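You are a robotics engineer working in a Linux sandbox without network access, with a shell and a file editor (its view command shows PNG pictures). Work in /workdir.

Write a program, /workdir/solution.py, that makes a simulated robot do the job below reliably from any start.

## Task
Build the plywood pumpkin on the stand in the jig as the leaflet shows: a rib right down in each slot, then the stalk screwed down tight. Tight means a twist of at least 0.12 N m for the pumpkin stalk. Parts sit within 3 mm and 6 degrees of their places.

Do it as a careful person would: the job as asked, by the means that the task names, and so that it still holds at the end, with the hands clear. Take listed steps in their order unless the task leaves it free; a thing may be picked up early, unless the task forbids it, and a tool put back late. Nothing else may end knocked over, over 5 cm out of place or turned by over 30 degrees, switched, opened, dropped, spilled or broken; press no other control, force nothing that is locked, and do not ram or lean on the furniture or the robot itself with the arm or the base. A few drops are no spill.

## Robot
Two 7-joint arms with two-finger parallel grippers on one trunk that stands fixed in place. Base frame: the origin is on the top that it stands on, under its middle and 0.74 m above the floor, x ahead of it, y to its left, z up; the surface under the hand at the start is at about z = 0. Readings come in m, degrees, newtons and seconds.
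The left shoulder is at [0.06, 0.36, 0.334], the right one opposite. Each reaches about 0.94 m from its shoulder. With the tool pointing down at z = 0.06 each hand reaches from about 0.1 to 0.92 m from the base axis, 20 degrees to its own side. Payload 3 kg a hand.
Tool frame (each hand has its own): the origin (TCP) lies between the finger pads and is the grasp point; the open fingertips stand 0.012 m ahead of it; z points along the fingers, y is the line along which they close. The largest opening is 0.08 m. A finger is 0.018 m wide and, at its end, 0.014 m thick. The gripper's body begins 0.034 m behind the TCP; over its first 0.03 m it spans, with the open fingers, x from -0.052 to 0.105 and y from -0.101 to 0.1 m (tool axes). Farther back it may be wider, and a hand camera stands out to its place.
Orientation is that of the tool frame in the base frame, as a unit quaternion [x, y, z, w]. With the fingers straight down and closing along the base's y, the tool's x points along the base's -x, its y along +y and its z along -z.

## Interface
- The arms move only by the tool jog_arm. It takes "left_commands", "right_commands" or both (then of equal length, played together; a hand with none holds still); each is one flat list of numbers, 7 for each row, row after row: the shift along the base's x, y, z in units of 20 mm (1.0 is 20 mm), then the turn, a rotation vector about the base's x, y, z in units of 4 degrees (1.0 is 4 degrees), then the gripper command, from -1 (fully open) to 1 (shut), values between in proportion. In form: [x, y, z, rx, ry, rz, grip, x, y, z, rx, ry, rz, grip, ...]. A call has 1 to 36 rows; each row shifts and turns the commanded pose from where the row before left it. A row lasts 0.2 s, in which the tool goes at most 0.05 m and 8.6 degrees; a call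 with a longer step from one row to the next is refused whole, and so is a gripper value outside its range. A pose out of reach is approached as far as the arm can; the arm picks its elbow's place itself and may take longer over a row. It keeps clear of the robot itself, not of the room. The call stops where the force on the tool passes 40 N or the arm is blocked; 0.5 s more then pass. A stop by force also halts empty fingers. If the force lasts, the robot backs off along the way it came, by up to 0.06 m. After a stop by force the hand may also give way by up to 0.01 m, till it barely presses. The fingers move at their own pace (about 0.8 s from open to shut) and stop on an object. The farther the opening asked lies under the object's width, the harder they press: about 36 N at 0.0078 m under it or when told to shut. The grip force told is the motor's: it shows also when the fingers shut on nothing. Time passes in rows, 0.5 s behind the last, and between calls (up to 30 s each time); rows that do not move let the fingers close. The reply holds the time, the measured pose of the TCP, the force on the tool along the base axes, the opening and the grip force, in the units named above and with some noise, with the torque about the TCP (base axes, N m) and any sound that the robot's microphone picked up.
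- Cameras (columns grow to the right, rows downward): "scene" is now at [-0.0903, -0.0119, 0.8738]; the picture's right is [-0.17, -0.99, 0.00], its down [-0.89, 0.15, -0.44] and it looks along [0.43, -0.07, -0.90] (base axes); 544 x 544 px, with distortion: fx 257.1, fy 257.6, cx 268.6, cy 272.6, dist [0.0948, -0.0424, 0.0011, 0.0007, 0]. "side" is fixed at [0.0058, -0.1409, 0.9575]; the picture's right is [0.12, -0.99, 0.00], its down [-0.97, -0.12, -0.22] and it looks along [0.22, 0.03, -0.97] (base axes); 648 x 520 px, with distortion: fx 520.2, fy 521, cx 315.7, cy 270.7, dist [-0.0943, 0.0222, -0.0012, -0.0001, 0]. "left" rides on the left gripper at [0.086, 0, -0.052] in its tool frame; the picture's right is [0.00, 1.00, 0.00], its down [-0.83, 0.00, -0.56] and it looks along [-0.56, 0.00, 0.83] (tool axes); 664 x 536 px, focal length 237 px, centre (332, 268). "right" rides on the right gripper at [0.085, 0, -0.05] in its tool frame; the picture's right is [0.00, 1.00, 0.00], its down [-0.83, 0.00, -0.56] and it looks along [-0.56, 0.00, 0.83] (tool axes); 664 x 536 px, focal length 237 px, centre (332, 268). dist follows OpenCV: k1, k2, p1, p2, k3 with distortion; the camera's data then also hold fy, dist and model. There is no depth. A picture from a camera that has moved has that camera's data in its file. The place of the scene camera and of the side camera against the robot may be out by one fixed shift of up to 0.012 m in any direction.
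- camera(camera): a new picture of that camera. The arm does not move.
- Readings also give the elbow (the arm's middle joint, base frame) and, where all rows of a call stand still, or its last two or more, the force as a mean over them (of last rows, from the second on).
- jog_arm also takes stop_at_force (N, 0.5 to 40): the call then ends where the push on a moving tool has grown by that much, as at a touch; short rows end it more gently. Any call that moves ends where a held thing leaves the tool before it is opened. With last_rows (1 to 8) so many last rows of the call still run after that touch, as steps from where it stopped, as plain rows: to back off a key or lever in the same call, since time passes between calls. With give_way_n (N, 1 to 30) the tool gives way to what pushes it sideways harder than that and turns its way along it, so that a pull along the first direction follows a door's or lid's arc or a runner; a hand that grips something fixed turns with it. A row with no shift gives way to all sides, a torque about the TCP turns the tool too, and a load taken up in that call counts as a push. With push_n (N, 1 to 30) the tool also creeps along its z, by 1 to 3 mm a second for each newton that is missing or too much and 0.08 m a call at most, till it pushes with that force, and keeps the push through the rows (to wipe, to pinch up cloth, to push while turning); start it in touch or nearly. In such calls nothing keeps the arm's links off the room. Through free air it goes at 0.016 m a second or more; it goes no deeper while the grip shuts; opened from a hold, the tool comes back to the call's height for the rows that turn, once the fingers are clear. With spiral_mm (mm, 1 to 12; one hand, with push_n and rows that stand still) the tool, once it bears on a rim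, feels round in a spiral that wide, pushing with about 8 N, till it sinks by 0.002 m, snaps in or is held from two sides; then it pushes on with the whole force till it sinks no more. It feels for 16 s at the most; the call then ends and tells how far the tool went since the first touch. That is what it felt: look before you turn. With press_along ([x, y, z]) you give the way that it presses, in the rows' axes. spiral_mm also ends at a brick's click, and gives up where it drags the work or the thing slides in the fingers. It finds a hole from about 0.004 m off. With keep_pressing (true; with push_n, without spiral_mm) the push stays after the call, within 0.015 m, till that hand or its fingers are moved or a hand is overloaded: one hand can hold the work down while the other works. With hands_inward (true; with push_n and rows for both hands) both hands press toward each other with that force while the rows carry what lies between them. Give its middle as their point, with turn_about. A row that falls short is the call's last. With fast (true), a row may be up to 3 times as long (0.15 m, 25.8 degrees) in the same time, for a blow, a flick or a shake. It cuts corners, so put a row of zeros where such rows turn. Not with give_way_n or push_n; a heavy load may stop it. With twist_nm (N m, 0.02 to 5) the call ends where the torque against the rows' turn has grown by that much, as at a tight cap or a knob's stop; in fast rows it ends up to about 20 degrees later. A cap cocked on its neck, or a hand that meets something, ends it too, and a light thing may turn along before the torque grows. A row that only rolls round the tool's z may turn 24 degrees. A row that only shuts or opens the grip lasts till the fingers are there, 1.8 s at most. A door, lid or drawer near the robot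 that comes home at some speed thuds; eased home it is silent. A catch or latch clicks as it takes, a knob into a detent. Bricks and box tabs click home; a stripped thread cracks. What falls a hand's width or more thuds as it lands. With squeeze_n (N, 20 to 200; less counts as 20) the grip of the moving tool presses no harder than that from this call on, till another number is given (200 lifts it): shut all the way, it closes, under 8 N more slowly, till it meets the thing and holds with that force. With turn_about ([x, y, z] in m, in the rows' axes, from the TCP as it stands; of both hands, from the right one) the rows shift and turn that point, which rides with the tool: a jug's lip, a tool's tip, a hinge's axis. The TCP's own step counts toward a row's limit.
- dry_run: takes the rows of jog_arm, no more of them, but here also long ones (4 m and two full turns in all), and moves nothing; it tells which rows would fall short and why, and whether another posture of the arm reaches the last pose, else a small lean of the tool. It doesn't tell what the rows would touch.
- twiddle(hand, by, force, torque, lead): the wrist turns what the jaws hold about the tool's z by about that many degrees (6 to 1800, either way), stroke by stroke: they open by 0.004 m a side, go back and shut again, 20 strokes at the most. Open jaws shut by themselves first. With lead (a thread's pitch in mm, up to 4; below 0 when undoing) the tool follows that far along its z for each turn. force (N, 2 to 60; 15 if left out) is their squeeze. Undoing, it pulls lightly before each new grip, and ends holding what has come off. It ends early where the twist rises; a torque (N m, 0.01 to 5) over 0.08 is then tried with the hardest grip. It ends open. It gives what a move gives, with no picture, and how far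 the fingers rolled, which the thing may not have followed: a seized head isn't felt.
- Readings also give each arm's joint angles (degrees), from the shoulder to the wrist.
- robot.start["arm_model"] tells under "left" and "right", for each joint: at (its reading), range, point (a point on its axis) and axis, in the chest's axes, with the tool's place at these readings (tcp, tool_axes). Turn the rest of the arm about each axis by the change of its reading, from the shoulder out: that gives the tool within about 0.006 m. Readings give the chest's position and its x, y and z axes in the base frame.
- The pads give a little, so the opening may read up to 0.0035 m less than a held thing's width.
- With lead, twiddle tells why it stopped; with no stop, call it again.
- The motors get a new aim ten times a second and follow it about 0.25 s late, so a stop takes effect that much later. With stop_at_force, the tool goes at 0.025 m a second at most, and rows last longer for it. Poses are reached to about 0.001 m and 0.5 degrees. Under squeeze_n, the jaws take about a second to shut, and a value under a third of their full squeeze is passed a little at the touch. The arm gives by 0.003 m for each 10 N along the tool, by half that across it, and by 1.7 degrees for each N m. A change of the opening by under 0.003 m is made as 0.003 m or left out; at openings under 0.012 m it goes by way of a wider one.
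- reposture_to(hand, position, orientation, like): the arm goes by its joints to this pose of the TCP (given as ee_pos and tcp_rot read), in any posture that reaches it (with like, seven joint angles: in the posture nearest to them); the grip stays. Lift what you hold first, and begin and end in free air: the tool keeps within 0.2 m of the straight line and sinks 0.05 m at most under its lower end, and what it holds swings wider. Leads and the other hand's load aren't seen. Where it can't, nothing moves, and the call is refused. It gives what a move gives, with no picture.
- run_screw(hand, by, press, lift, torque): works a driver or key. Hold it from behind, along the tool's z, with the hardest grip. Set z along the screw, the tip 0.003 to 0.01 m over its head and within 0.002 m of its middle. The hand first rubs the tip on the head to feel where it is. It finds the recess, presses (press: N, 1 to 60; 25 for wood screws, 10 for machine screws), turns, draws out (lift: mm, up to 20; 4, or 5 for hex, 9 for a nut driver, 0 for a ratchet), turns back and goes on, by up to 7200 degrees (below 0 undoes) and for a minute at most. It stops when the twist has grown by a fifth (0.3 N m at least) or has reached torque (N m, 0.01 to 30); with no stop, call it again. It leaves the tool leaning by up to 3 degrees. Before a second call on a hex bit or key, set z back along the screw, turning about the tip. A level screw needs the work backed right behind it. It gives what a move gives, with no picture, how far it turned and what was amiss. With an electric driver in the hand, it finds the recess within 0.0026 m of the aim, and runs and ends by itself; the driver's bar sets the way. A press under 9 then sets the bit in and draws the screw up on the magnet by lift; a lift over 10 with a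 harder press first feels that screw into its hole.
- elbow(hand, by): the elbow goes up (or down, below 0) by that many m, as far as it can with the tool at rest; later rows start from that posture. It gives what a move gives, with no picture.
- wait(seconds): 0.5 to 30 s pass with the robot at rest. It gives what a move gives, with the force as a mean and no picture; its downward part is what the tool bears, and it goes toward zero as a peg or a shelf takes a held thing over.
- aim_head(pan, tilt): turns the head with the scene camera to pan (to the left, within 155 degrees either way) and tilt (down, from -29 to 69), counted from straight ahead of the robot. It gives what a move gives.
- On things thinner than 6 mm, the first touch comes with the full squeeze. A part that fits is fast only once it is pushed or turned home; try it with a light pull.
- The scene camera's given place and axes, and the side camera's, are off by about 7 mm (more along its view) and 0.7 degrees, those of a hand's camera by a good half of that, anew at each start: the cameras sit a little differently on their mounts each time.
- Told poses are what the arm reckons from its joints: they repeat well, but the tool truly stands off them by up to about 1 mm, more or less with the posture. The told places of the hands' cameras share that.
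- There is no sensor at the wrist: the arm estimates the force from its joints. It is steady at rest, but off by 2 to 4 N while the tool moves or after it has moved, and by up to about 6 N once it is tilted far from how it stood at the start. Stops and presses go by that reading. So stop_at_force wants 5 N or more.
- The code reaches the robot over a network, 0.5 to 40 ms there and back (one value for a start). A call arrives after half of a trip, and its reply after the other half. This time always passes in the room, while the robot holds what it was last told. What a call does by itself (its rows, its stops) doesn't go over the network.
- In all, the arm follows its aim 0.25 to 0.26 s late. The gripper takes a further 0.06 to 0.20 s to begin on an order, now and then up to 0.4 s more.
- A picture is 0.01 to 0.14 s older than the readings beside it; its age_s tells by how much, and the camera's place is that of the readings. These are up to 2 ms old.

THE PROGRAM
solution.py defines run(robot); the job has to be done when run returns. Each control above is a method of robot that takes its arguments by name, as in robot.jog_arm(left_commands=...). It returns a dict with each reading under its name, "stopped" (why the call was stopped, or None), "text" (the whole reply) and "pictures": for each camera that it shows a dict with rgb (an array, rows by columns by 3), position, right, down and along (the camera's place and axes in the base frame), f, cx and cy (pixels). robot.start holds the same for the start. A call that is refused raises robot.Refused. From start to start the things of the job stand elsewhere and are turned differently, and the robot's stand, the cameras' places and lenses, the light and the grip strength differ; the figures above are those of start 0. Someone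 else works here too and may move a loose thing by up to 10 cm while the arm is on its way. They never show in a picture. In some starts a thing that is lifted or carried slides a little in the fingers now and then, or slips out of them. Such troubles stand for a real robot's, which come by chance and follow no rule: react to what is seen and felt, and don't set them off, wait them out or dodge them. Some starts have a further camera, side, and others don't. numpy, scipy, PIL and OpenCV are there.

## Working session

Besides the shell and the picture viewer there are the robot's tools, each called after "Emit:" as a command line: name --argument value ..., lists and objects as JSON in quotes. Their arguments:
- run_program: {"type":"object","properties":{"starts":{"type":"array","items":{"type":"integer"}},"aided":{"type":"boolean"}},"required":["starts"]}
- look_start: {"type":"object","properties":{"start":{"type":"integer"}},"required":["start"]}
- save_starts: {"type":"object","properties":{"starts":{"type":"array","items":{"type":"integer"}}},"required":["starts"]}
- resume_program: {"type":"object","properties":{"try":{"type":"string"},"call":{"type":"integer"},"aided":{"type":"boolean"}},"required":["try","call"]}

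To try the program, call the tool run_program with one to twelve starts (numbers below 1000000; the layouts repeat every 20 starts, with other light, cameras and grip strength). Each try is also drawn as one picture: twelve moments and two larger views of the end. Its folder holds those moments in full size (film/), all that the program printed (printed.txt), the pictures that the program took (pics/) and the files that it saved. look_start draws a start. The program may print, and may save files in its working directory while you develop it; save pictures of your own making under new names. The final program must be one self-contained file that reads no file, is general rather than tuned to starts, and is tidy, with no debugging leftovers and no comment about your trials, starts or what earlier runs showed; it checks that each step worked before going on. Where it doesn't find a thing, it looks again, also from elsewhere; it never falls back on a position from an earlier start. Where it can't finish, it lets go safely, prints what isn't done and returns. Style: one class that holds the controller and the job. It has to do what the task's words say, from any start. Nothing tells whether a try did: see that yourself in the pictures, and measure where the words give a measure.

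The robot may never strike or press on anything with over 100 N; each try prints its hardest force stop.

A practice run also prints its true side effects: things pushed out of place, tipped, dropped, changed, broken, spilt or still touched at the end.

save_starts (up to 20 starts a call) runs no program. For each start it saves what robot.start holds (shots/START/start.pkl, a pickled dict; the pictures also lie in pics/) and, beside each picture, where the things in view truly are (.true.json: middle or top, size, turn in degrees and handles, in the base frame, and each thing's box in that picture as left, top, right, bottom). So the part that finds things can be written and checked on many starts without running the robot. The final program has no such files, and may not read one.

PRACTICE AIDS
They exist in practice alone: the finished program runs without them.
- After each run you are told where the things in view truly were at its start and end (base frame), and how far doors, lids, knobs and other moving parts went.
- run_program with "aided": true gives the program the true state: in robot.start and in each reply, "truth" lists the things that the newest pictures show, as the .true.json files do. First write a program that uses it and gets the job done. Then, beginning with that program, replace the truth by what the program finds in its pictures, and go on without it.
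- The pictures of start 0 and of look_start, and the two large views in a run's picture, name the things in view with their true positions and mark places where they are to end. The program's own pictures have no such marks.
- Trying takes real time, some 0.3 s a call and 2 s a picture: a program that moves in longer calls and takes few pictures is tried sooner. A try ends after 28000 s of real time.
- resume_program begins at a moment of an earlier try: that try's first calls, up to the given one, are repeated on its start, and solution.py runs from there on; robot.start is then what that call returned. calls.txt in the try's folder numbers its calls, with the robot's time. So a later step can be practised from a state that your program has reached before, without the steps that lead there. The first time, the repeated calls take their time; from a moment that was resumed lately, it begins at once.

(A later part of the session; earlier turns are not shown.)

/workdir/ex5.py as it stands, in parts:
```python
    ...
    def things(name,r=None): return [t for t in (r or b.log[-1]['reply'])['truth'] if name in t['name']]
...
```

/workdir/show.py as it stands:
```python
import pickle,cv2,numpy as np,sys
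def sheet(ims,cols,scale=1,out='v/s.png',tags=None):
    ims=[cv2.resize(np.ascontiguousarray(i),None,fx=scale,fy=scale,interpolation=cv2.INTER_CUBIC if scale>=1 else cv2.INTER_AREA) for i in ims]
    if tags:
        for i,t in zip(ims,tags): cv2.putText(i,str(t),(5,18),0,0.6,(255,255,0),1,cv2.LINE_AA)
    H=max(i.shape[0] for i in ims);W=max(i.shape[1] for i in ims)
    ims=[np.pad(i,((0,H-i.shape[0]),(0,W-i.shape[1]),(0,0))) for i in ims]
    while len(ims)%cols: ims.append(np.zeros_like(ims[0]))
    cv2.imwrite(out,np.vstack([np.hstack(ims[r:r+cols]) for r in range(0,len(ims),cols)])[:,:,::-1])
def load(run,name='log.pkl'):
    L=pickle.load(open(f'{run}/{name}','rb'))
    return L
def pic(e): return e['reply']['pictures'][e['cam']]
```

```bash
cd /workdir; cat ba.py; ls runs runs/*; cat ex6.py | head -50
```

```text
from show import *; from geo import *
from scipy.optimize import least_squares
L=load('runs/002_start0')+[e for e in load('runs/003_start0')[:13] if e['cam']=='left']
P=[pic(e) for e in L]
sift=cv2.SIFT_create(contrastThreshold=0.02,enable_precise_upscale=True)
F=[]
for p in P:
    g=cv2.cvtColor(p['rgb'],cv2.COLOR_RGB2GRAY); m=np.zeros_like(g); m[:345]=255; m[345:495,250:415]=255
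    F.append(sift.detectAndCompute(g,m))
bf=cv2.BFMatcher()
M=[]
def rays(p,uv,d):
    c,R=campose(p,d); r=np.c_[(uv-[p['cx'],p['cy']])/p['f'],np.ones(len(uv))]@R.T
    return c,r/np.linalg.norm(r,axis=1)[:,None]
def epi(i,j,a,b,d):
    c1,r1=rays(P[i],a,d);c2,r2=rays(P[j],b,d)
    t=c2-c1; n1=np.cross(t,r1); n2=np.cross(t,r2)
    return (n1*r2).sum(1)/np.sqrt((n1**2).sum(1)+(n2**2).sum(1))*237
for i in range(len(P)):
  for j in range(i):
    if F[i][1] is None or F[j][1] is None or len(F[j][0])<3: continue
    if np.linalg.norm(P[i]['position']-P[j]['position'])<0.03: continue
    m=[x[0] for x in bf.knnMatch(F[i][1],F[j][1],k=2) if x[0].distance<0.65*x[1].distance]
    if len(m)<8: continue
    a=np.array([F[i][0][x.queryIdx].pt for x in m]);b=np.array([F[j][0][x.trainIdx].pt for x in m])
    k=abs(epi(i,j,a,b,np.zeros(6)))<4
    if k.sum()>7: M.append((i,j,a[k],b[k]))
print(len(M),sum(len(m[2]) for m in M))
def res(x):
    return np.concatenate([epi(i,j,a-x[6:8]*0,b-x[6:8]*0,x[:6]) for i,j,a,b in M]+[x[:3]/0.004,x[3:6]/0.007,x[6:]])
r=least_squares(res,np.zeros(8),loss='cauchy',f_scale=0.3,x_scale=[.004]*3+[.007]*3+[1,1])
print(r.x[:3]*1000,np.degrees(r.x[3:6]),np.median(abs(r.fun)),np.median(abs(res(np.zeros(8)))))
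np.save('d0.npy',r.x[:6])
runs:
002_start0
003_start0
004_start0
005_start0
006_start1
006_start10
006_start19
007_start19

runs/002_start0:
calls.txt
film
film.png
log.pkl
pics
printed.txt
solution.py

runs/003_start0:
calls.txt
film
film.png
log.pkl
pics
printed.txt
solution.py

runs/004_start0:
calls.txt
film
film.png
log.pkl
pics
printed.txt
solution.py

runs/005_start0:
calls.txt
film
film.png
log.pkl
pics
printed.txt
solution.py

runs/006_start1:
calls.txt
film
film.png
log.pkl
pics
printed.txt
solution.py

runs/006_start10:
calls.txt
film
film.png
log.pkl
pics
printed.txt
solution.py

runs/006_start19:
calls.txt
film
film.png
log.pkl
pics
printed.txt
solution.py

runs/007_start19:
calls.txt
film
film.png
pics
printed.txt
solution.py
def run(robot):
    b=C(robot); h='left'
    def go(*a,**k):
        b.cmd[h]=b.pose(h); return b.go(h,*a,**k)
    p,_=b.pose(h); pr,_=b.pose('right')
    go([p[0],p[1],0.37],down(0))
    b.go('right',[pr[0],pr[1],0.45]); b.go('right',[0.32,-0.39,0.56])
    go([0.22,-0.12,0.25],down(-110),grip=-0.1)
    c=np.array([0.136,-0.257,0.03])
    best=np.degrees(np.arctan2(-0.36-c[1],0.06-c[0])); print(best)
    def scan():
        p0,R0=b.pose(h)
        for tilt in (0,15,25,35,45):
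          out=[]
          for dy in (-100,-90,-75,-45,-15,0,15,45,75,90,100,180):
            a=np.radians(best); ax=np.array([np.sin(a),-np.cos(a),0])
            R=Rot.from_rotvec(ax*np.radians(tilt)).as_matrix()@down(best+dy); w=np.degrees(Rot.from_matrix(R@R0.T).as_rotvec())
            pre=c-R[:,2]*0.05-0.02*np.array([np.cos(a),np.sin(a),0]); mid=pre+[0.05,0.08,0.05]
            rows=[*((mid-p0)/0.02),*(w/4),-0.1,*((pre-mid)/0.02),0,0,0,-0.1,*((c-pre)/0.02),0,0,0,-0.1]
            t=robot.dry_run(left_commands=[float(x) for x in rows])['text']
            import re
            m=re.search(r'\(row (\d): (.*?); short by ([\d.]+)',t)
            out.append(f"{dy}:"+('OK' if 'every row' in t else f"{m[1]}{m[2].split()[-1]}{float(m[3])*1000:.0f}" if m else t[:60]))
          print(tilt,' '.join(out))
    scan()
    print(b.last['right_joint angles'])
    r=b.call('reposture_to',hand='right',position=[0.42,-0.38,0.60],orientation=[0,1,0,0],like=[55,-10,-55,100,0,90,0]); print(r['right_joint angles'],r['right_elbow'],r['stopped'])
    scan()
```

View /workdir/start0/pics/000_side.png

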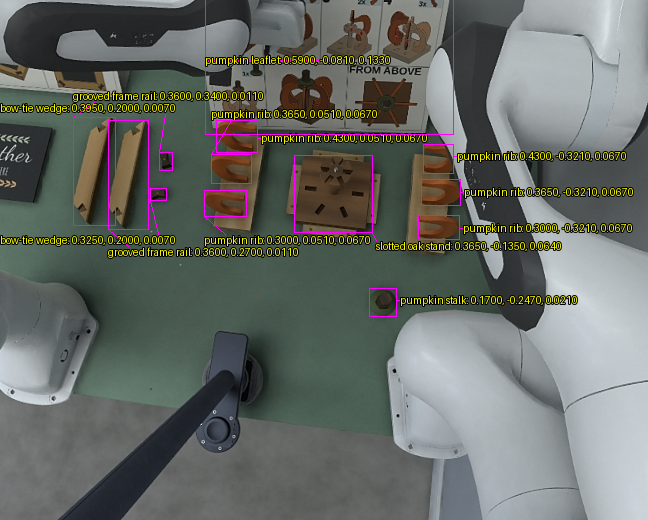

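```bash
cd /workdir; cat > t1.py <<'E'
from show import *
L=load('runs/006_start10')
print([(i,e['tag']) for i,e in enumerate(L)])
sheet([pic(e)['rgb'] for e in L[:9]],3,0.8,'v/s.png',[e['tag'] for e in L[:9]])
for t in L[0]['reply']['truth']: print(t)
E
python t1.py
```

```text
[(0, 'over'), (1, 'cal'), (2, 'cal'), (3, 'cal'), (4, 'cal'), (5, 'pre'), (6, 'lift'), (7, 'hover'), (8, 'after'), (9, 'pre'), (10, 'lift'), (11, 'hover'), (12, 'after'), (13, 'pre'), (14, 'lift'), (15, 'hover'), (16, 'after'), (17, 'pre'), (18, 'lift'), (19, 'hover'), (20, 'after'), (21, 'pre'), (22, 'lift'), (23, 'hover'), (24, 'after'), (25, 'pre'), (26, 'lift'), (27, 'hover'), (28, 'stuck'), (29, 'after'), (30, 'stalkfind'), (31, 'stalkpre'), (32, 'stalkpre'), (33, 'stalkheld'), (34, 'stalkover'), (35, 'stalkhover'), (36, 'stalkon'), (37, 'end')]
{'name': 'pumpkin rib', 'centre': [0.3, 0.051, 0.067], 'size': [0.076, 0.008, 0.116], 'yaw': 90.0, 'tilt': 0, 'foot_top_z': [0.009, 0.125]}
{'name': 'pumpkin rib', 'centre': [0.365, 0.051, 0.067], 'size': [0.076, 0.008, 0.116], 'yaw': 90.0, 'tilt': 0, 'foot_top_z': [0.009, 0.125]}
{'name': 'pumpkin rib', 'centre': [0.43, 0.051, 0.067], 'size': [0.076, 0.008, 0.116], 'yaw': 90.0, 'tilt': 0, 'foot_top_z': [0.009, 0.125]}
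{'name': 'pumpkin rib', 'centre': [0.3, -0.321, 0.067], 'size': [0.076, 0.008, 0.116], 'yaw': -90.0, 'tilt': 0, 'foot_top_z': [0.009, 0.125]}
{'name': 'pumpkin rib', 'centre': [0.365, -0.321, 0.067], 'size': [0.076, 0.008, 0.116], 'yaw': -90.0, 'tilt': 0, 'foot_top_z': [0.009, 0.125]}
{'name': 'pumpkin rib', 'centre': [0.43, -0.321, 0.067], 'size': [0.076, 0.008, 0.116], 'yaw': -90.0, 'tilt': 0, 'foot_top_z': [0.009, 0.125]}
{'name': 'pumpkin stalk', 'centre': [0.239, -0.207, 0.021], 'size': [0.05, 0.05, 0.042], 'yaw': 163.0, 'tilt': 0, 'foot_top_z': [0.0, 0.042]}
{'name': 'slotted oak stand', 'centre': [0.365, -0.135, 0.064], 'size': [0.132, 0.132, 0.127], 'yaw': -90.0, 'tilt': 0, 'foot_top_z': [0.0, 0.127]}
{'name': 'pumpkin leaflet', 'centre': [0.598, -0.212, 0.133], 'size': [0.42, 0.193, 0.265], 'yaw': -97.0, 'tilt': 0, 'foot_top_z': [0.0, 0.265]}
{'name': 'bow-tie wedge', 'centre': [0.325, 0.2, 0.007], 'size': [0.033, 0.033, 0.014], 'yaw': -120.0, 'tilt': 0, 'foot_top_z': [0.0, 0.014]}
{'name': 'bow-tie wedge', 'centre': [0.395, 0.2, 0.007], 'size': [0.033, 0.033, 0.014], 'yaw': -20.0, 'tilt': 0, 'foot_top_z': [0.0, 0.014]}
```

View /workdir/v/s.png

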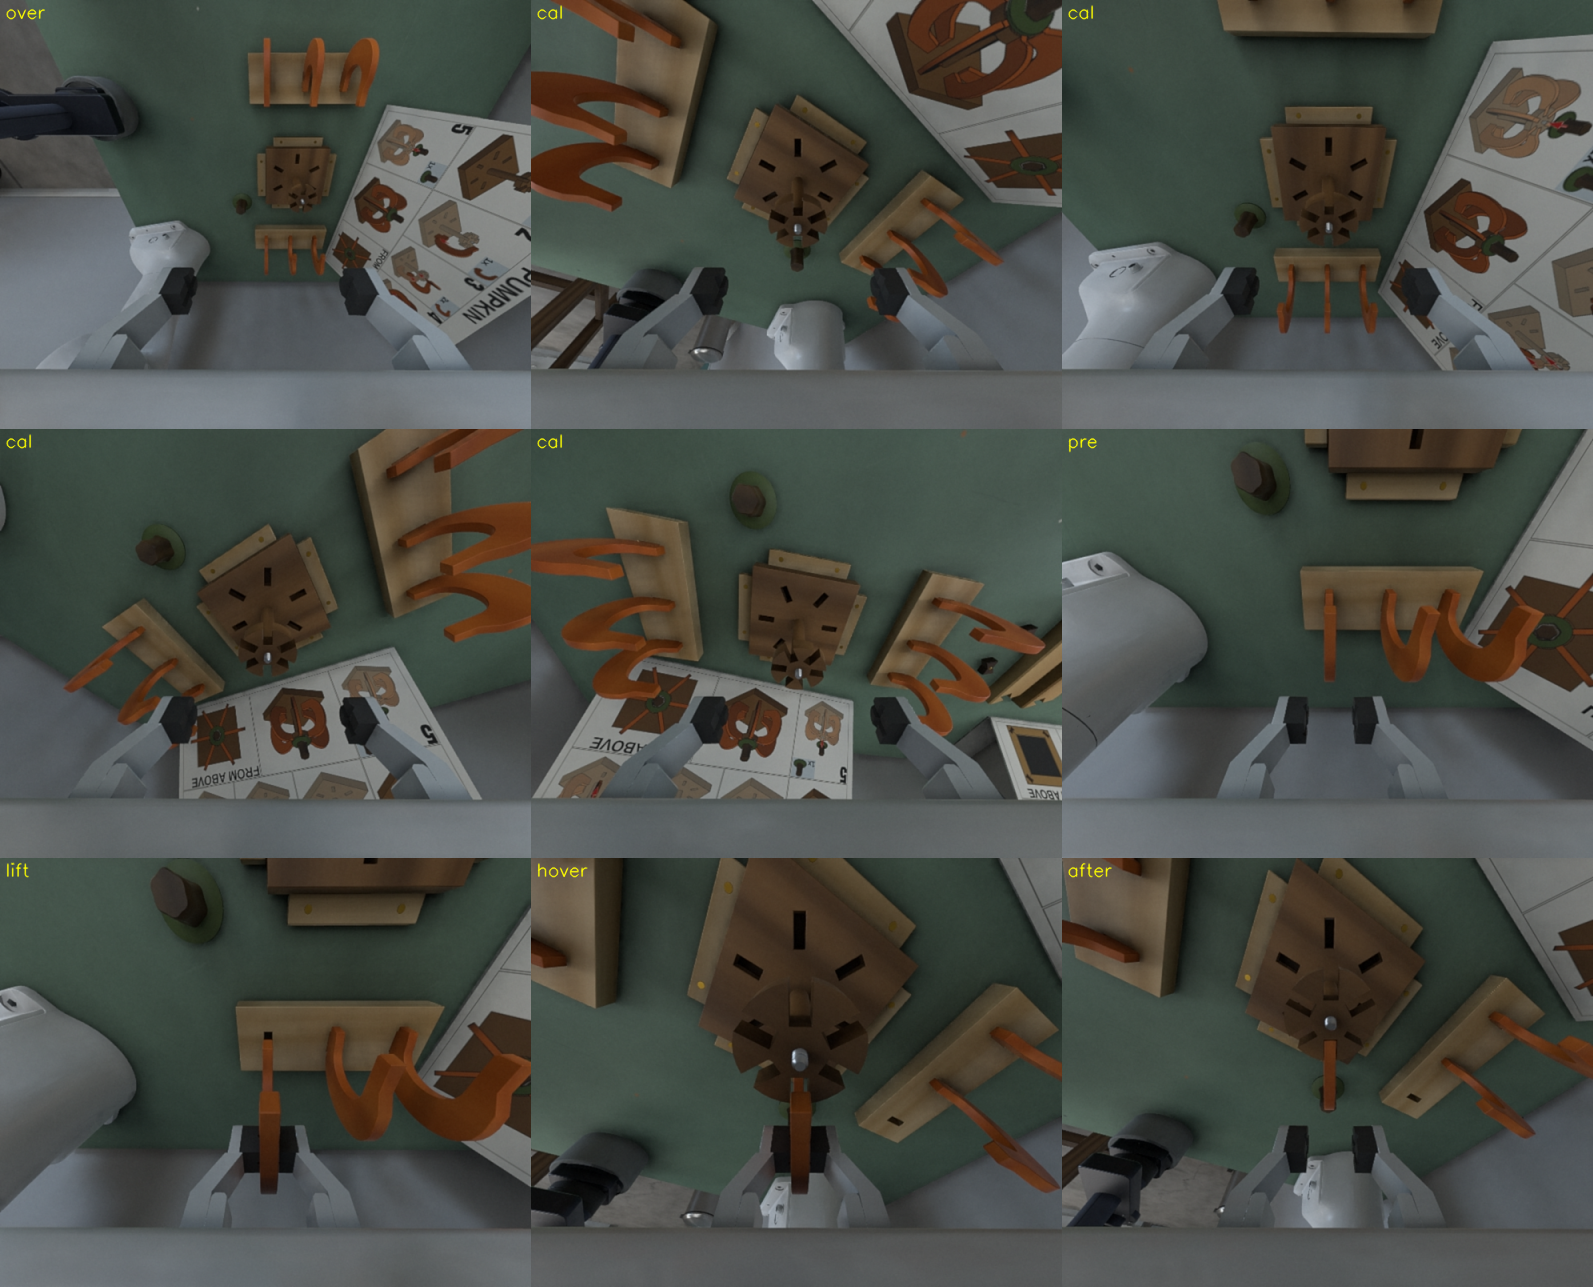

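```bash
cd /workdir; cat > vis.py <<'E'
"""Builds the plywood pumpkin: six ribs into the stand, then the stalk screwed down tight."""
from types import SimpleNamespace as Record

import cv2
import numpy as np
from scipy.spatial.transform import Rotation

MM = 0.001
DEG = np.pi / 180
UP = np.array([0.0, 0.0, 1.0])


# ---------------------------------------------------------------- poses (4 x 4 matrices)

def pose_of(position=(0, 0, 0), rotation=np.eye(3)):
    pose = np.eye(4)
    pose[:3, :3] = rotation
    pose[:3, 3] = position
    return pose


def turn(axis, degrees):
    return Rotation.from_rotvec(np.asarray(axis, float) * degrees * DEG).as_matrix()


def spin(degrees):
    return pose_of(rotation=turn(UP, degrees))


def shifted(pose, by):
    return pose_of(pose[:3, 3] + by, pose[:3, :3])


def inverse(pose):
    return pose_of(-pose[:3, 3] @ pose[:3, :3], pose[:3, :3].T)


def apply(pose, points):
    return np.asarray(points) @ pose[:3, :3].T + pose[:3, 3]


def nudged(pose, step):
    """The pose after a shift and a turn (six numbers) in its own axes."""
    return pose @ pose_of(step[:3], Rotation.from_rotvec(step[3:]).as_matrix())


def offset(start, end):
    """The six numbers that nudge start onto end."""
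    change = inverse(start) @ end
    return np.r_[change[:3, 3], Rotation.from_matrix(change[:3, :3]).as_rotvec()]


def heading(vector):
    return np.arctan2(vector[1], vector[0]) / DEG


def wrap(degrees, period=360):
    return (degrees + period / 2) % period - period / 2


def spread(shift_mm, turn_degrees):
    """Standard deviations of a pose along and about its own axes."""
    return np.r_[np.broadcast_to(shift_mm, 3) * MM, np.broadcast_to(turn_degrees, 3) * DEG]


# ---------------------------------------------------------------- shapes (outlines in mm)

def prism(rings, low, high, frame=np.eye(4), pitch=2.0, edges=True):
    """An outline (anticlockwise, holes clockwise) drawn out along z, with points on its edges."""
    rings = [np.asarray(ring, float) for ring in rings]
    corner, size, cell = rings[0].min(0) - 4, np.ptp(rings[0], axis=0) + 8, 0.25
    filled = np.zeros(np.ceil(size[::-1] / cell).astype(int) + 1, np.uint8)
    cv2.fillPoly(filled, [np.round((ring - corner) / cell * 16).astype(np.int32) for ring in rings], 1, shift=4)
    depth = cv2.distanceTransform(filled, cv2.DIST_L2, 5) - cv2.distanceTransform(1 - filled, cv2.DIST_L2, 5)
    samples = []
    for ring in rings if edges else []:
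        for before, start, end in zip(np.roll(ring, 1, 0), ring, np.roll(ring, -1, 0)):
            length = np.linalg.norm(end - start)
            along = np.r_[(end - start) / length, 0]
            arriving = np.r_[(start - before) / np.linalg.norm(start - before), 0]
            side = np.cross(along, UP)
            count = max(1, round(length / pitch))
            for part in (np.arange(count) + 0.5) / count:
                point = start + part * (end - start)
                samples += [([*point, high], along, side, UP), ([*point, low], along, side, -UP)]
            count = max(3, round((high - low) / pitch))
            for part in (np.arange(count) + 1) / (count + 1):
                samples.append(([*start, low + part * (high - low)], UP, np.cross(arriving, UP), side))
    samples = np.array(samples).reshape(-1, 4, 3) @ frame[:3, :3].T
    samples[:, 0] = samples[:, 0] * MM + frame[:3, 3]
    return Record(samples=samples, to_local=inverse(frame), depth=depth * cell * MM, cell=cell * MM,
                  low=np.r_[corner, low] * MM, high=np.r_[corner + size, high] * MM)


def circle(radius, count=36, phase=0.0):
    angles = (np.arange(count) * 360 / count + phase) * DEG
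    return radius * np.c_[np.cos(angles), np.sin(angles)]


def box(x0, x1, y0, y1):
    return np.array([[x0, y0], [x1, y0], [x1, y1], [x0, y1]], float)


def turned(outline, degrees):
    return np.asarray(outline) @ turn(UP, degrees)[:2, :2].T


def depth_inside(solid, points):
    """How deep points, given in the solid's axes, lie inside its outline."""
    cells = np.rint((points[..., :2] - solid.low[:2]) / solid.cell).astype(int)
    rows, columns = solid.depth.shape
    return solid.depth[cells[..., 1].clip(0, rows - 1), cells[..., 0].clip(0, columns - 1)]


def hidden_by(solid, pose, points, eye, slack=0.35 * MM):
    """Which of the points the solid hides from the eye."""
    to_local = solid.to_local @ inverse(pose)
    start = apply(to_local, points)
    ray = apply(to_local, eye) - start
    ray[np.abs(ray) < 1e-9] = 1e-9
    a, b = (solid.low + [0, 0, slack] - start) / ray, (solid.high - [0, 0, slack] - start) / ray
    enter, leave = np.minimum(a, b).max(1).clip(0), np.maximum(a, b).min(1).clip(None, 1)
    hidden = leave > enter
    parts = enter[hidden, None] + (leave - enter)[hidden, None] * np.linspace(0, 1, 24)
    way = start[hidden, None] + parts[..., None] * ray[hidden, None]
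    hidden[hidden] = (depth_inside(solid, way) > slack).any(1)
    return hidden
E
cat > shapes.py <<'E'
from vis import *
SLOT_HEADINGS = (30, 90, 150, 210, 270, 330)
def make_stand(half=66,top=21,s0=34.4,s1=55.6,sw=4.25,hr=28,h0=103,h1=117.5,n0=12,nw=4.3,post=7.5,stud=3,st=127):
    base=prism([box(-half,half,-half,half)]+[turned(box(s0,s1,-sw,sw)[::-1],a) for a in SLOT_HEADINGS],0,top)
    gap=np.degrees(np.arcsin(nw/hr))
    arc=np.linspace(gap,60-gap,6)*DEG
    one=np.r_[[[n0,-nw],[n0,nw]],hr*np.c_[np.cos(arc),np.sin(arc)]]
    hub=prism([np.vstack([turned(one,a) for a in SLOT_HEADINGS])],h0,h1)
    return [base,hub,prism([circle(post,24)],top,h0,edges=False),prism([circle(stud,16)],h1,st,edges=False)]
RIB0=np.array([[12.5,115.5],[31.1,115.5],[41.8,122.0],[46.4,122.8],[52.2,123.2],[58.2,122.8],[63.9,120.8],[69.2,117.0],[73.9,112.2],[78.2,106.4],[81.8,99.5],[84.5,92.0],[86.4,83.2],[87.2,72.0],[86.6,60.8],[84.8,50.8],[81.8,42.0],[77.6,34.8],[71.8,28.5],[70.1,25.8],[66.8,23.0],[62.0,21.5],[55.2,21.4],[55.2,10.5],[53.8,9.0],[36.2,9.0],[34.8,10.5],[34.8,21.4],[28.5,21.4],[28.5,36.6],[38.9,39.6],[44.5,40.5],[49.5,42.4],[53.9,46.8],[57.2,53.0],[59.8,61.4],[60.9,70.8],[60.2,79.5],[58.2,87.0],[55.4,93.2],[51.4,98.0],[47.0,100.5],[42.6,101.4],[14.8,102.2],[12.5,104.5]])[::-1]
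RIB0=(RIB0-[45,9])*1.015+[45,9]
UPRIGHT=pose_of(rotation=np.array([[1,0,0],[0,0,-1],[0,1,0.]]))
def make_rib(outline=RIB0,th=4):
    return [prism([outline],-th,th,UPRIGHT)]
def make_stalk(af=24,dr=22,dz=4,top=42):
    return [prism([circle(dr,36)],0,dz),prism([circle(af/np.sqrt(3),6)],dz,top)]
E
cat > t2.py <<'E'
from show import *; from geo import *
L=load('runs/006_start10')
ims=[]
for i,(x0,y0,x1,y1) in ((7,(200,40,460,330)),(31,(200,40,460,330)),(32,(200,100,460,390)),(33,(200,180,460,470)),(35,(200,180,460,470)),(37,(200,140,460,430))):
    im=pic(L[i])['rgb'][y0:y1,x0:x1]; im=(255*(im/255.*1.5).clip(0,1)**0.8).astype(np.uint8); ims.append(im)
sheet(ims,3,2.2,'v/s.png')
E
python t2.py
```

```text
(no output)
```

View /workdir/v/s.png

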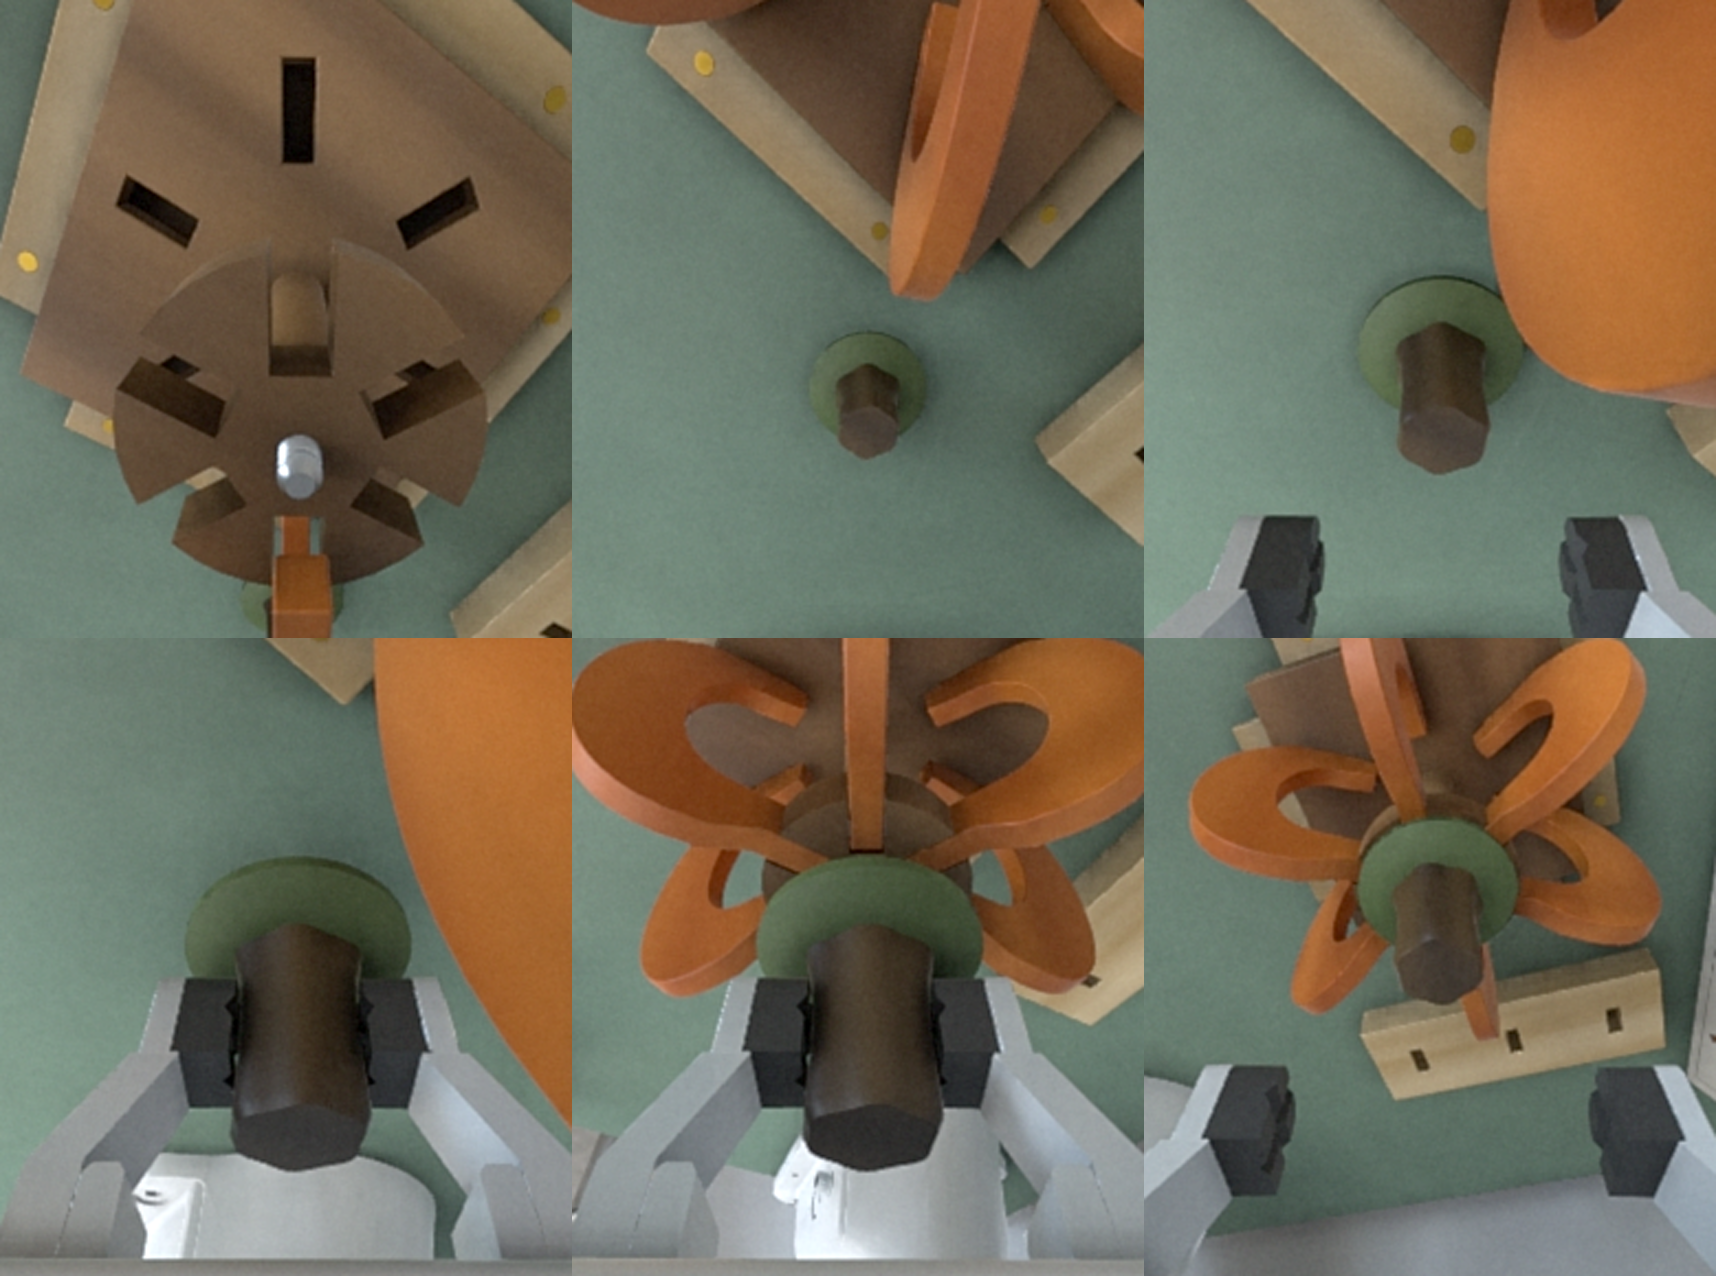

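```bash
cd /workdir; cat >> vis.py <<'E'


def finger(side, opening):
    """The room that one finger takes, in the tool's axes."""
    outline = np.array([[-1, 15], [-1, -14], [10, -45], [44, -45], [19, -3], [17, 15]], float)
    outline = (outline + [opening / MM / 2, 0]) * [side, 1]
    return prism([outline], -12, 12, pose_of(rotation=np.array([[0, 0, 1], [1, 0, 0], [0, 1, 0.0]])), edges=False)


# ---------------------------------------------------------------- pictures

def make_view(picture, tool, opening):
    axes = Rotation.from_matrix(np.stack([picture['right'], picture['down'], picture['along']], 1)).as_matrix()
    rgb = cv2.GaussianBlur(np.asarray(picture['rgb'], np.float32), (0, 0), 0.6)
    palm = [prism([box(-80, 40, -120, 120)], -90, -31, edges=False)]
    return Record(rgb=rgb, shade=np.log(rgb + 12), told=pose_of(picture['position'], axes), f=picture['f'],
                  centre=np.array([picture['cx'], picture['cy']], float), tool=tool, error=np.zeros(6),
                  hand=Record(shape=[finger(1, opening), finger(-1, opening)] + palm, pose=tool))


def project(view, camera, points):
    local = (points - camera[:3, 3]) @ camera[:3, :3]
    return local[..., :2] / local[..., 2:].clip(1e-3) * view.f + view.centre


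def in_picture(view, pixels, margin=4):
    rows, columns = view.rgb.shape[:2]
    return ((pixels > margin) & (pixels < [columns - 1 - margin, rows - 1 - margin])).all(-1)


def read(image, pixels):
    """The image's values at pixels (an array of any shape, columns and rows last)."""
    flat = np.asarray(pixels, np.float32).reshape(-1, 2)
    padded = np.resize(flat, (len(flat) // 512 + 1, 512, 2))
    values = cv2.remap(image, padded, None, cv2.INTER_LINEAR, borderMode=cv2.BORDER_REPLICATE)
    return values.reshape(-1, *image.shape[2:])[:len(flat)].reshape(*pixels.shape[:-1], *image.shape[2:])


def visible(points, eye, things):
    seen = np.ones(len(points), bool)
    for thing in things:
        for solid in thing.shape:
            seen[seen] = ~hidden_by(solid, thing.pose, points[seen], eye)
    return seen


def visible_edges(view, camera, thing, others):
    """The thing's edge samples that the view shows, and which of them lie on its silhouette."""
    samples = np.concatenate([solid.samples for solid in thing.shape])
    sight = apply(inverse(thing.pose), camera[:3, 3]) - samples[:, 0]
    sight /= np.linalg.norm(sight, axis=1, keepdims=True)
    first, second = (samples[:, 2] * sight).sum(1), (samples[:, 3] * sight).sum(1)
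    sharp = (samples[:, 2] * samples[:, 3]).sum(1) < 0.87
    silhouette = (first > 0) != (second > 0)
    convex = (np.cross(samples[:, 2], samples[:, 3]) * samples[:, 1]).sum(1) > 0
    convex |= np.abs((samples[:, 2] * samples[:, 3]).sum(1)) < 1e-6
    keep = (silhouette & convex) | (sharp & (first > 0.2) & (second > 0.2))
    keep &= np.abs((samples[:, 1] * sight).sum(1)) < 0.97
    keep &= in_picture(view, project(view, camera, apply(thing.pose, samples[:, 0])))
    keep[keep] = visible(apply(thing.pose, samples[keep, 0]), camera[:3, 3], [thing, view.hand] + others)
    return samples[keep], silhouette[keep]


def find_edges(view, camera, thing, others, reach):
    """For each visible edge sample, the likeliest edge in the picture across it, within reach pixels."""
    samples, silhouette = visible_edges(view, camera, thing, others)
    if not len(samples):
        return None
    pixels, ahead, beside = (project(view, camera, apply(thing.pose, samples[:, 0] + step * 1e-4))
                             for step in (0, samples[:, 1], samples[:, 2] + samples[:, 3]))
    along = ahead - pixels
    spacing = np.linalg.norm(along, axis=1) * 20
    along /= np.linalg.norm(along, axis=1, keepdims=True)
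    across = along[:, ::-1] * [1, -1]
    across *= np.where((across * (beside - pixels)).sum(1) < 0, -1, 1)[:, None]
    steps = np.arange(-reach - 1.5, reach + 1.6, 0.5)
    line = pixels[:, None] + steps[:, None] * across[:, None]
    profile = sum(read(view.rgb, line + shift * along[:, None]) for shift in (-1, 0, 1)) / 3
    change = profile[:, 2:] - profile[:, :-2]
    level = profile.mean((1, 2))[:, None] + 20
    strength = np.linalg.norm(change + 1.5 * (change - change.mean(2, keepdims=True)), axis=2) / level
    steps = steps[2:-2]
    before, middle, after = strength[:, :-2], strength[:, 1:-1], strength[:, 2:]
    merit = np.minimum(middle, 0.15 + 0.3 * middle) * np.exp(-0.5 * (steps / (0.7 * reach)) ** 2)
    best = np.where((middle >= before) & (middle > after), merit, 0).argmax(1)
    before, middle, after = (values[np.arange(len(best)), best] for values in (before, middle, after))
    found = (middle >= before) & (middle > after) & (middle > 0.05)
    distance = steps[best] + 0.25 * (before - after) / np.minimum(before - 2 * middle + after, -1e-9) * found
    share = np.minimum(spacing / 2, 1) * np.where(silhouette, 1, 0.5)
    return Record(points=samples[:, 0], across=across, pixels=pixels + distance[:, None] * across, share=share,
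                  weight=found * share * np.minimum(middle / 0.25, 1), silhouette=silhouette, found=found,
                  samples=samples, miss=-distance)


def edge_equations(view, camera, thing, edges):
    """The edges' misses in pixels, and how they change with a nudge of the thing and of the camera."""
    local = apply(inverse(camera) @ thing.pose, edges.points)
    miss = ((local[:, :2] / local[:, 2:] * view.f + view.centre - edges.pixels) * edges.across).sum(1)
    slope = np.c_[edges.across, -(edges.across * local[:, :2]).sum(1) / local[:, 2]] * view.f / local[:, 2:]
    own = slope @ (camera[:3, :3].T @ thing.pose[:3, :3])
    return miss, np.c_[own, np.cross(edges.points, own)], -np.c_[slope, np.cross(local, slope)]


def camera_of(view, mount):
    return nudged(nudged(view.told, mount), view.error)


def fit(views, things, mount, others=(), reaches=(6, 4, 3, 2, 2), mount_spread=None, view_spread=None):
    """Moves the things (each drawn to its .expected pose by its .spread) till their edges meet the pictures.

    With the spreads given, the camera's mount and each view's own error are fitted too. Returns the mount,
    and leaves in each thing's .match the share of its visible edges that were found where they should be.
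    """
    count, fixed = len(things), np.full(6, 1e-7)
    spreads = np.concatenate([thing.spread for thing in things] + [fixed if mount_spread is None else mount_spread]
                             + [fixed if view_spread is None else view_spread] * len(views))
    first_mount = mount
    for reach in reaches:
        found = []
        for v, view in enumerate(views):
            for t, thing in enumerate(things):
                rest = [other for other in [*things, *others] if other is not thing]
                edges = find_edges(view, camera_of(view, mount), thing, rest, reach)
                if edges:
                    found.append((v, t, edges))
        for scale in np.array([0.5, 0.3, 0.2, 0.2]) * reach:
            state = np.concatenate([offset(thing.expected, thing.pose) for thing in things] + [mount - first_mount]
                                   + [view.error * (view_spread is not None) for view in views])
            normal, pull = np.diag(spreads ** -2), state / spreads ** 2
            for v, t, edges in found:
                edges.miss, by_thing, by_camera = edge_equations(views[v], camera_of(views[v], mount), things[t], edges)
                weight = edges.weight / (1 + (edges.miss / scale) ** 2) ** 2 / (scale + 0.3) ** 2
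                slopes = np.c_[by_thing, by_camera, by_camera]
                index = (np.array([t, count, count + 1 + v])[:, None] * 6 + np.arange(6)).ravel()
                normal[np.ix_(index, index)] += slopes.T @ (slopes * weight[:, None])
                pull[index] += slopes.T @ (weight * edges.miss)
            step = -(np.linalg.solve(normal * np.outer(spreads, spreads), pull * spreads) * spreads).reshape(-1, 6)
            for thing, change in zip(things, step):
                thing.pose = nudged(thing.pose, change)
            mount = mount + step[count]
            for view, change in zip(views, step[count + 1:]):
                view.error = view.error + change
    for t, thing in enumerate(things):
        own = [edges for _, index, edges in found if index == t]
        thing.seen = sum(edges.share.sum() for edges in own)
        thing.match = sum(edges.share[edges.found & (np.abs(edges.miss) < 0.8)].sum() for edges in own) / (thing.seen + 5)
    fit.found = found
    return mount


def make_thing(shape, pose, shift_mm, turn_degrees):
    return Record(shape=shape, pose=pose, expected=pose, spread=spread(shift_mm, turn_degrees), match=0.0, seen=0.0)
E
cat > dev.py <<'E'
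from show import *; from vis import *; from shapes import *
def tool_of(e):
    s=e.get('state')
    if s is None:
        p=pic(e); R=Rotation.from_matrix(np.stack([p['right'],p['down'],p['along']],1)).as_matrix()
        M=pose_of([0.086,0,-0.052],np.array([[0,1,0],[-0.829,0,-0.559],[-0.559,0,0.829]]).T)
        return pose_of(p['position'],R)@inverse(M),e.get('w',0.08)
    return pose_of(s['left_ee_pos'],Rotation.from_quat(s['left_tcp_rot']).as_matrix()),s['left_gripper_width']
def view_of(e): return make_view(pic(e),*tool_of(e))
def truth(e,name): return [t for t in e['reply'].get('truth',[]) if name in t['name']]
def rib_pose(t):
    a=t['yaw']; c=np.array(t['centre'])
    return pose_of(c-[0.051*np.cos(a*DEG),0.051*np.sin(a*DEG),0.067],turn(UP,a))
def draw(view,mount,things,others=(),scale=3,box=None,reach=2,gain=1.5):
    im=(255*(view.rgb/255.*gain).clip(0,1)**0.8).astype(np.uint8)
    cam=camera_of(view,mount); E=[]
    for t in things:
        e=find_edges(view,cam,t,[o for o in [*things,*others] if o is not t],reach)
        if e: E.append((e,project(view,cam,apply(t.pose,e.points))))
    if box is None:
        if not E: return im
        P=np.vstack([p for _,p in E]); box=np.r_[(P.min(0)-12).clip(0),P.max(0)+12].astype(int)
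    x0,y0,x1,y1=box; im=im[y0:y1,x0:x1]
    if scale>20: scale=scale/max(im.shape[:2])
    im=cv2.resize(im,None,fx=scale,fy=scale,interpolation=cv2.INTER_CUBIC)
    for e,P in E:
        for p,f,m in zip(P,e.found,e.miss):
            q=((p-[x0,y0]+0.5)*scale-0.5)*16
            cv2.circle(im,(int(q[0]),int(q[1])),18,(0,255,0) if f and abs(m)<0.5 else (255,255,0) if f and abs(m)<1 else (255,0,255),-1,cv2.LINE_AA,4)
    return im
def pp(T): return f"{np.round(T[:3,3]*1000,2)} {np.round(Rotation.from_matrix(T[:3,:3]).as_euler('xyz',degrees=True),2)}"
def pm(m): return f"{np.round(m[:3]*1000,2)} {np.round(m[3:]/DEG,2)}"
np.set_printoptions(suppress=True,linewidth=170)
E
cat > t3.py <<'E'
from dev import *
import time
ST=make_stand(); RB=make_rib()
for run in ('006_start1','006_start10','006_start19'):
    L=load('runs/'+run); V=[view_of(e) for e in L[:5]]
    S=truth(L[0],'stand')[0]['centre']
    st=make_thing(ST,pose_of([S[0],S[1],0]),[5,5,0.3],[0.1,0.1,3])
    ribs=[make_thing(RB,rib_pose(t),[2,2,0.3],[0.5,0.5,1]) for t in truth(L[0],'rib')]
    t0=time.time()
    m=fit(V,[st]+ribs,np.zeros(6),reaches=(8,6,4,3,2,2),mount_spread=spread(4,0.5))
    m=fit(V,[st]+ribs,m,reaches=(2,2),mount_spread=spread(4,0.5),view_spread=spread(0.3,0.05))
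    print(run,pm(m),time.time()-t0); print(pp(st.pose),st.match)
    for r in ribs: print('   ',pm(offset(r.expected,r.pose)),round(r.match,2))
    for v in V: print('  v',pm(v.error))
    if run.endswith('10'): sheet([draw(V[1],m,[st],ribs,800),draw(V[2],m,[st],ribs,800),draw(V[4],m,ribs[:3],[st],800),draw(V[3],m,ribs[3:],[st],800)],2,1,'v/s.png')
E
python t3.py
```

```text
006_start1 [ 1.98 -1.34 -9.92] [-0.4  -0.1  -0.57] 1.1459696292877197
[ 363.66 -135.36   -0.07] [ 0.09  0.08 -0.09] 0.7930248316322911
    [0.62 1.08 0.2 ] [-0.08  0.3  -0.11] 0.88
    [0.46 1.16 0.1 ] [-0.05  0.4  -0.37] 0.84
    [ 0.42  0.96 -0.08] [ 0.03  0.43 -0.31] 0.86
    [ 1.4  -1.93 -0.12] [-0.05  0.2   0.08] 0.87
    [ 1.49 -1.76 -0.09] [-0.06  0.32  0.07] 0.9
    [6.1  5.94 0.06] [-0.21  0.61  0.32] 0.29
  v [ 0.    0.09 -0.26] [-0.01 -0.    0.  ]
  v [-0.02 -0.13  0.2 ] [ 0.03 -0.01  0.01]
  v [-0.03  0.02 -0.13] [-0.02  0.02 -0.01]
  v [-0.07 -0.04  0.17] [-0.03  0.02  0.  ]
  v [0.11 0.06 0.02] [ 0.03 -0.02 -0.  ]
006_start10 [-1.71  2.43 -3.47] [-0.03  0.12 -0.34] 1.202603816986084
[ 364.17 -135.02   -0.  ] [0.07 0.02 0.17] 0.732580755498177
    [0.74 1.24 0.13] [-0.11  0.39  0.05] 0.85
    [0.94 1.21 0.11] [-0.13  0.4  -0.2 ] 0.82
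    [ 1.01  1.06 -0.08] [-0.02  0.52 -0.27] 0.85
    [ 1.8  -0.88 -0.11] [0.01 0.21 0.21] 0.83
    [ 1.64 -0.75  0.01] [-0.03  0.24  0.27] 0.88
    [ 1.66 -0.49 -0.05] [-0.16  0.23  0.29] 0.83
  v [-0.15 -0.06 -0.37] [ 0.02  0.01 -0.01]
  v [ 0.03  0.03 -0.07] [-0.01 -0.02  0.  ]
  v [ 0.13 -0.03  0.28] [-0.02  0.01  0.01]
  v [-0.03  0.02  0.16] [-0.02  0.04 -0.03]
  v [0.01 0.04 0.  ] [ 0.02 -0.05  0.03]
006_start19 [-3.31 -1.74 -2.29] [-0.28 -0.04 -0.11] 1.2438206672668457
[ 365.1  -186.04   -0.02] [0.05 0.06 0.25] 0.7791486495553205
    [-0.38  0.75  0.06] [-0.01  0.4   0.2 ] 0.87
    [-0.1   0.68  0.02] [ 0.02  0.47 -0.01] 0.86
    [ 0.09  0.41 -0.14] [0.1  0.58 0.06] 0.86
    [2.62 0.16 0.04] [-0.12  0.27  0.47] 0.86
    [2.23 0.36 0.13] [-0.07  0.25  0.46] 0.91
    [ 2.14  0.79 -0.08] [-0.17  0.34  0.3 ] 0.83
  v [-0.01 -0.09 -0.31] [0.02 0.01 0.01]
  v [-0.08 -0.02  0.11] [ 0.01 -0.02 -0.04]
  v [ 0.05 -0.01  0.24] [-0.01  0.03 -0.03]
  v [-0.02  0.07  0.01] [-0.03 -0.01  0.06]
  v [ 0.06  0.04 -0.05] [ 0.01 -0.02 -0.  ]
```

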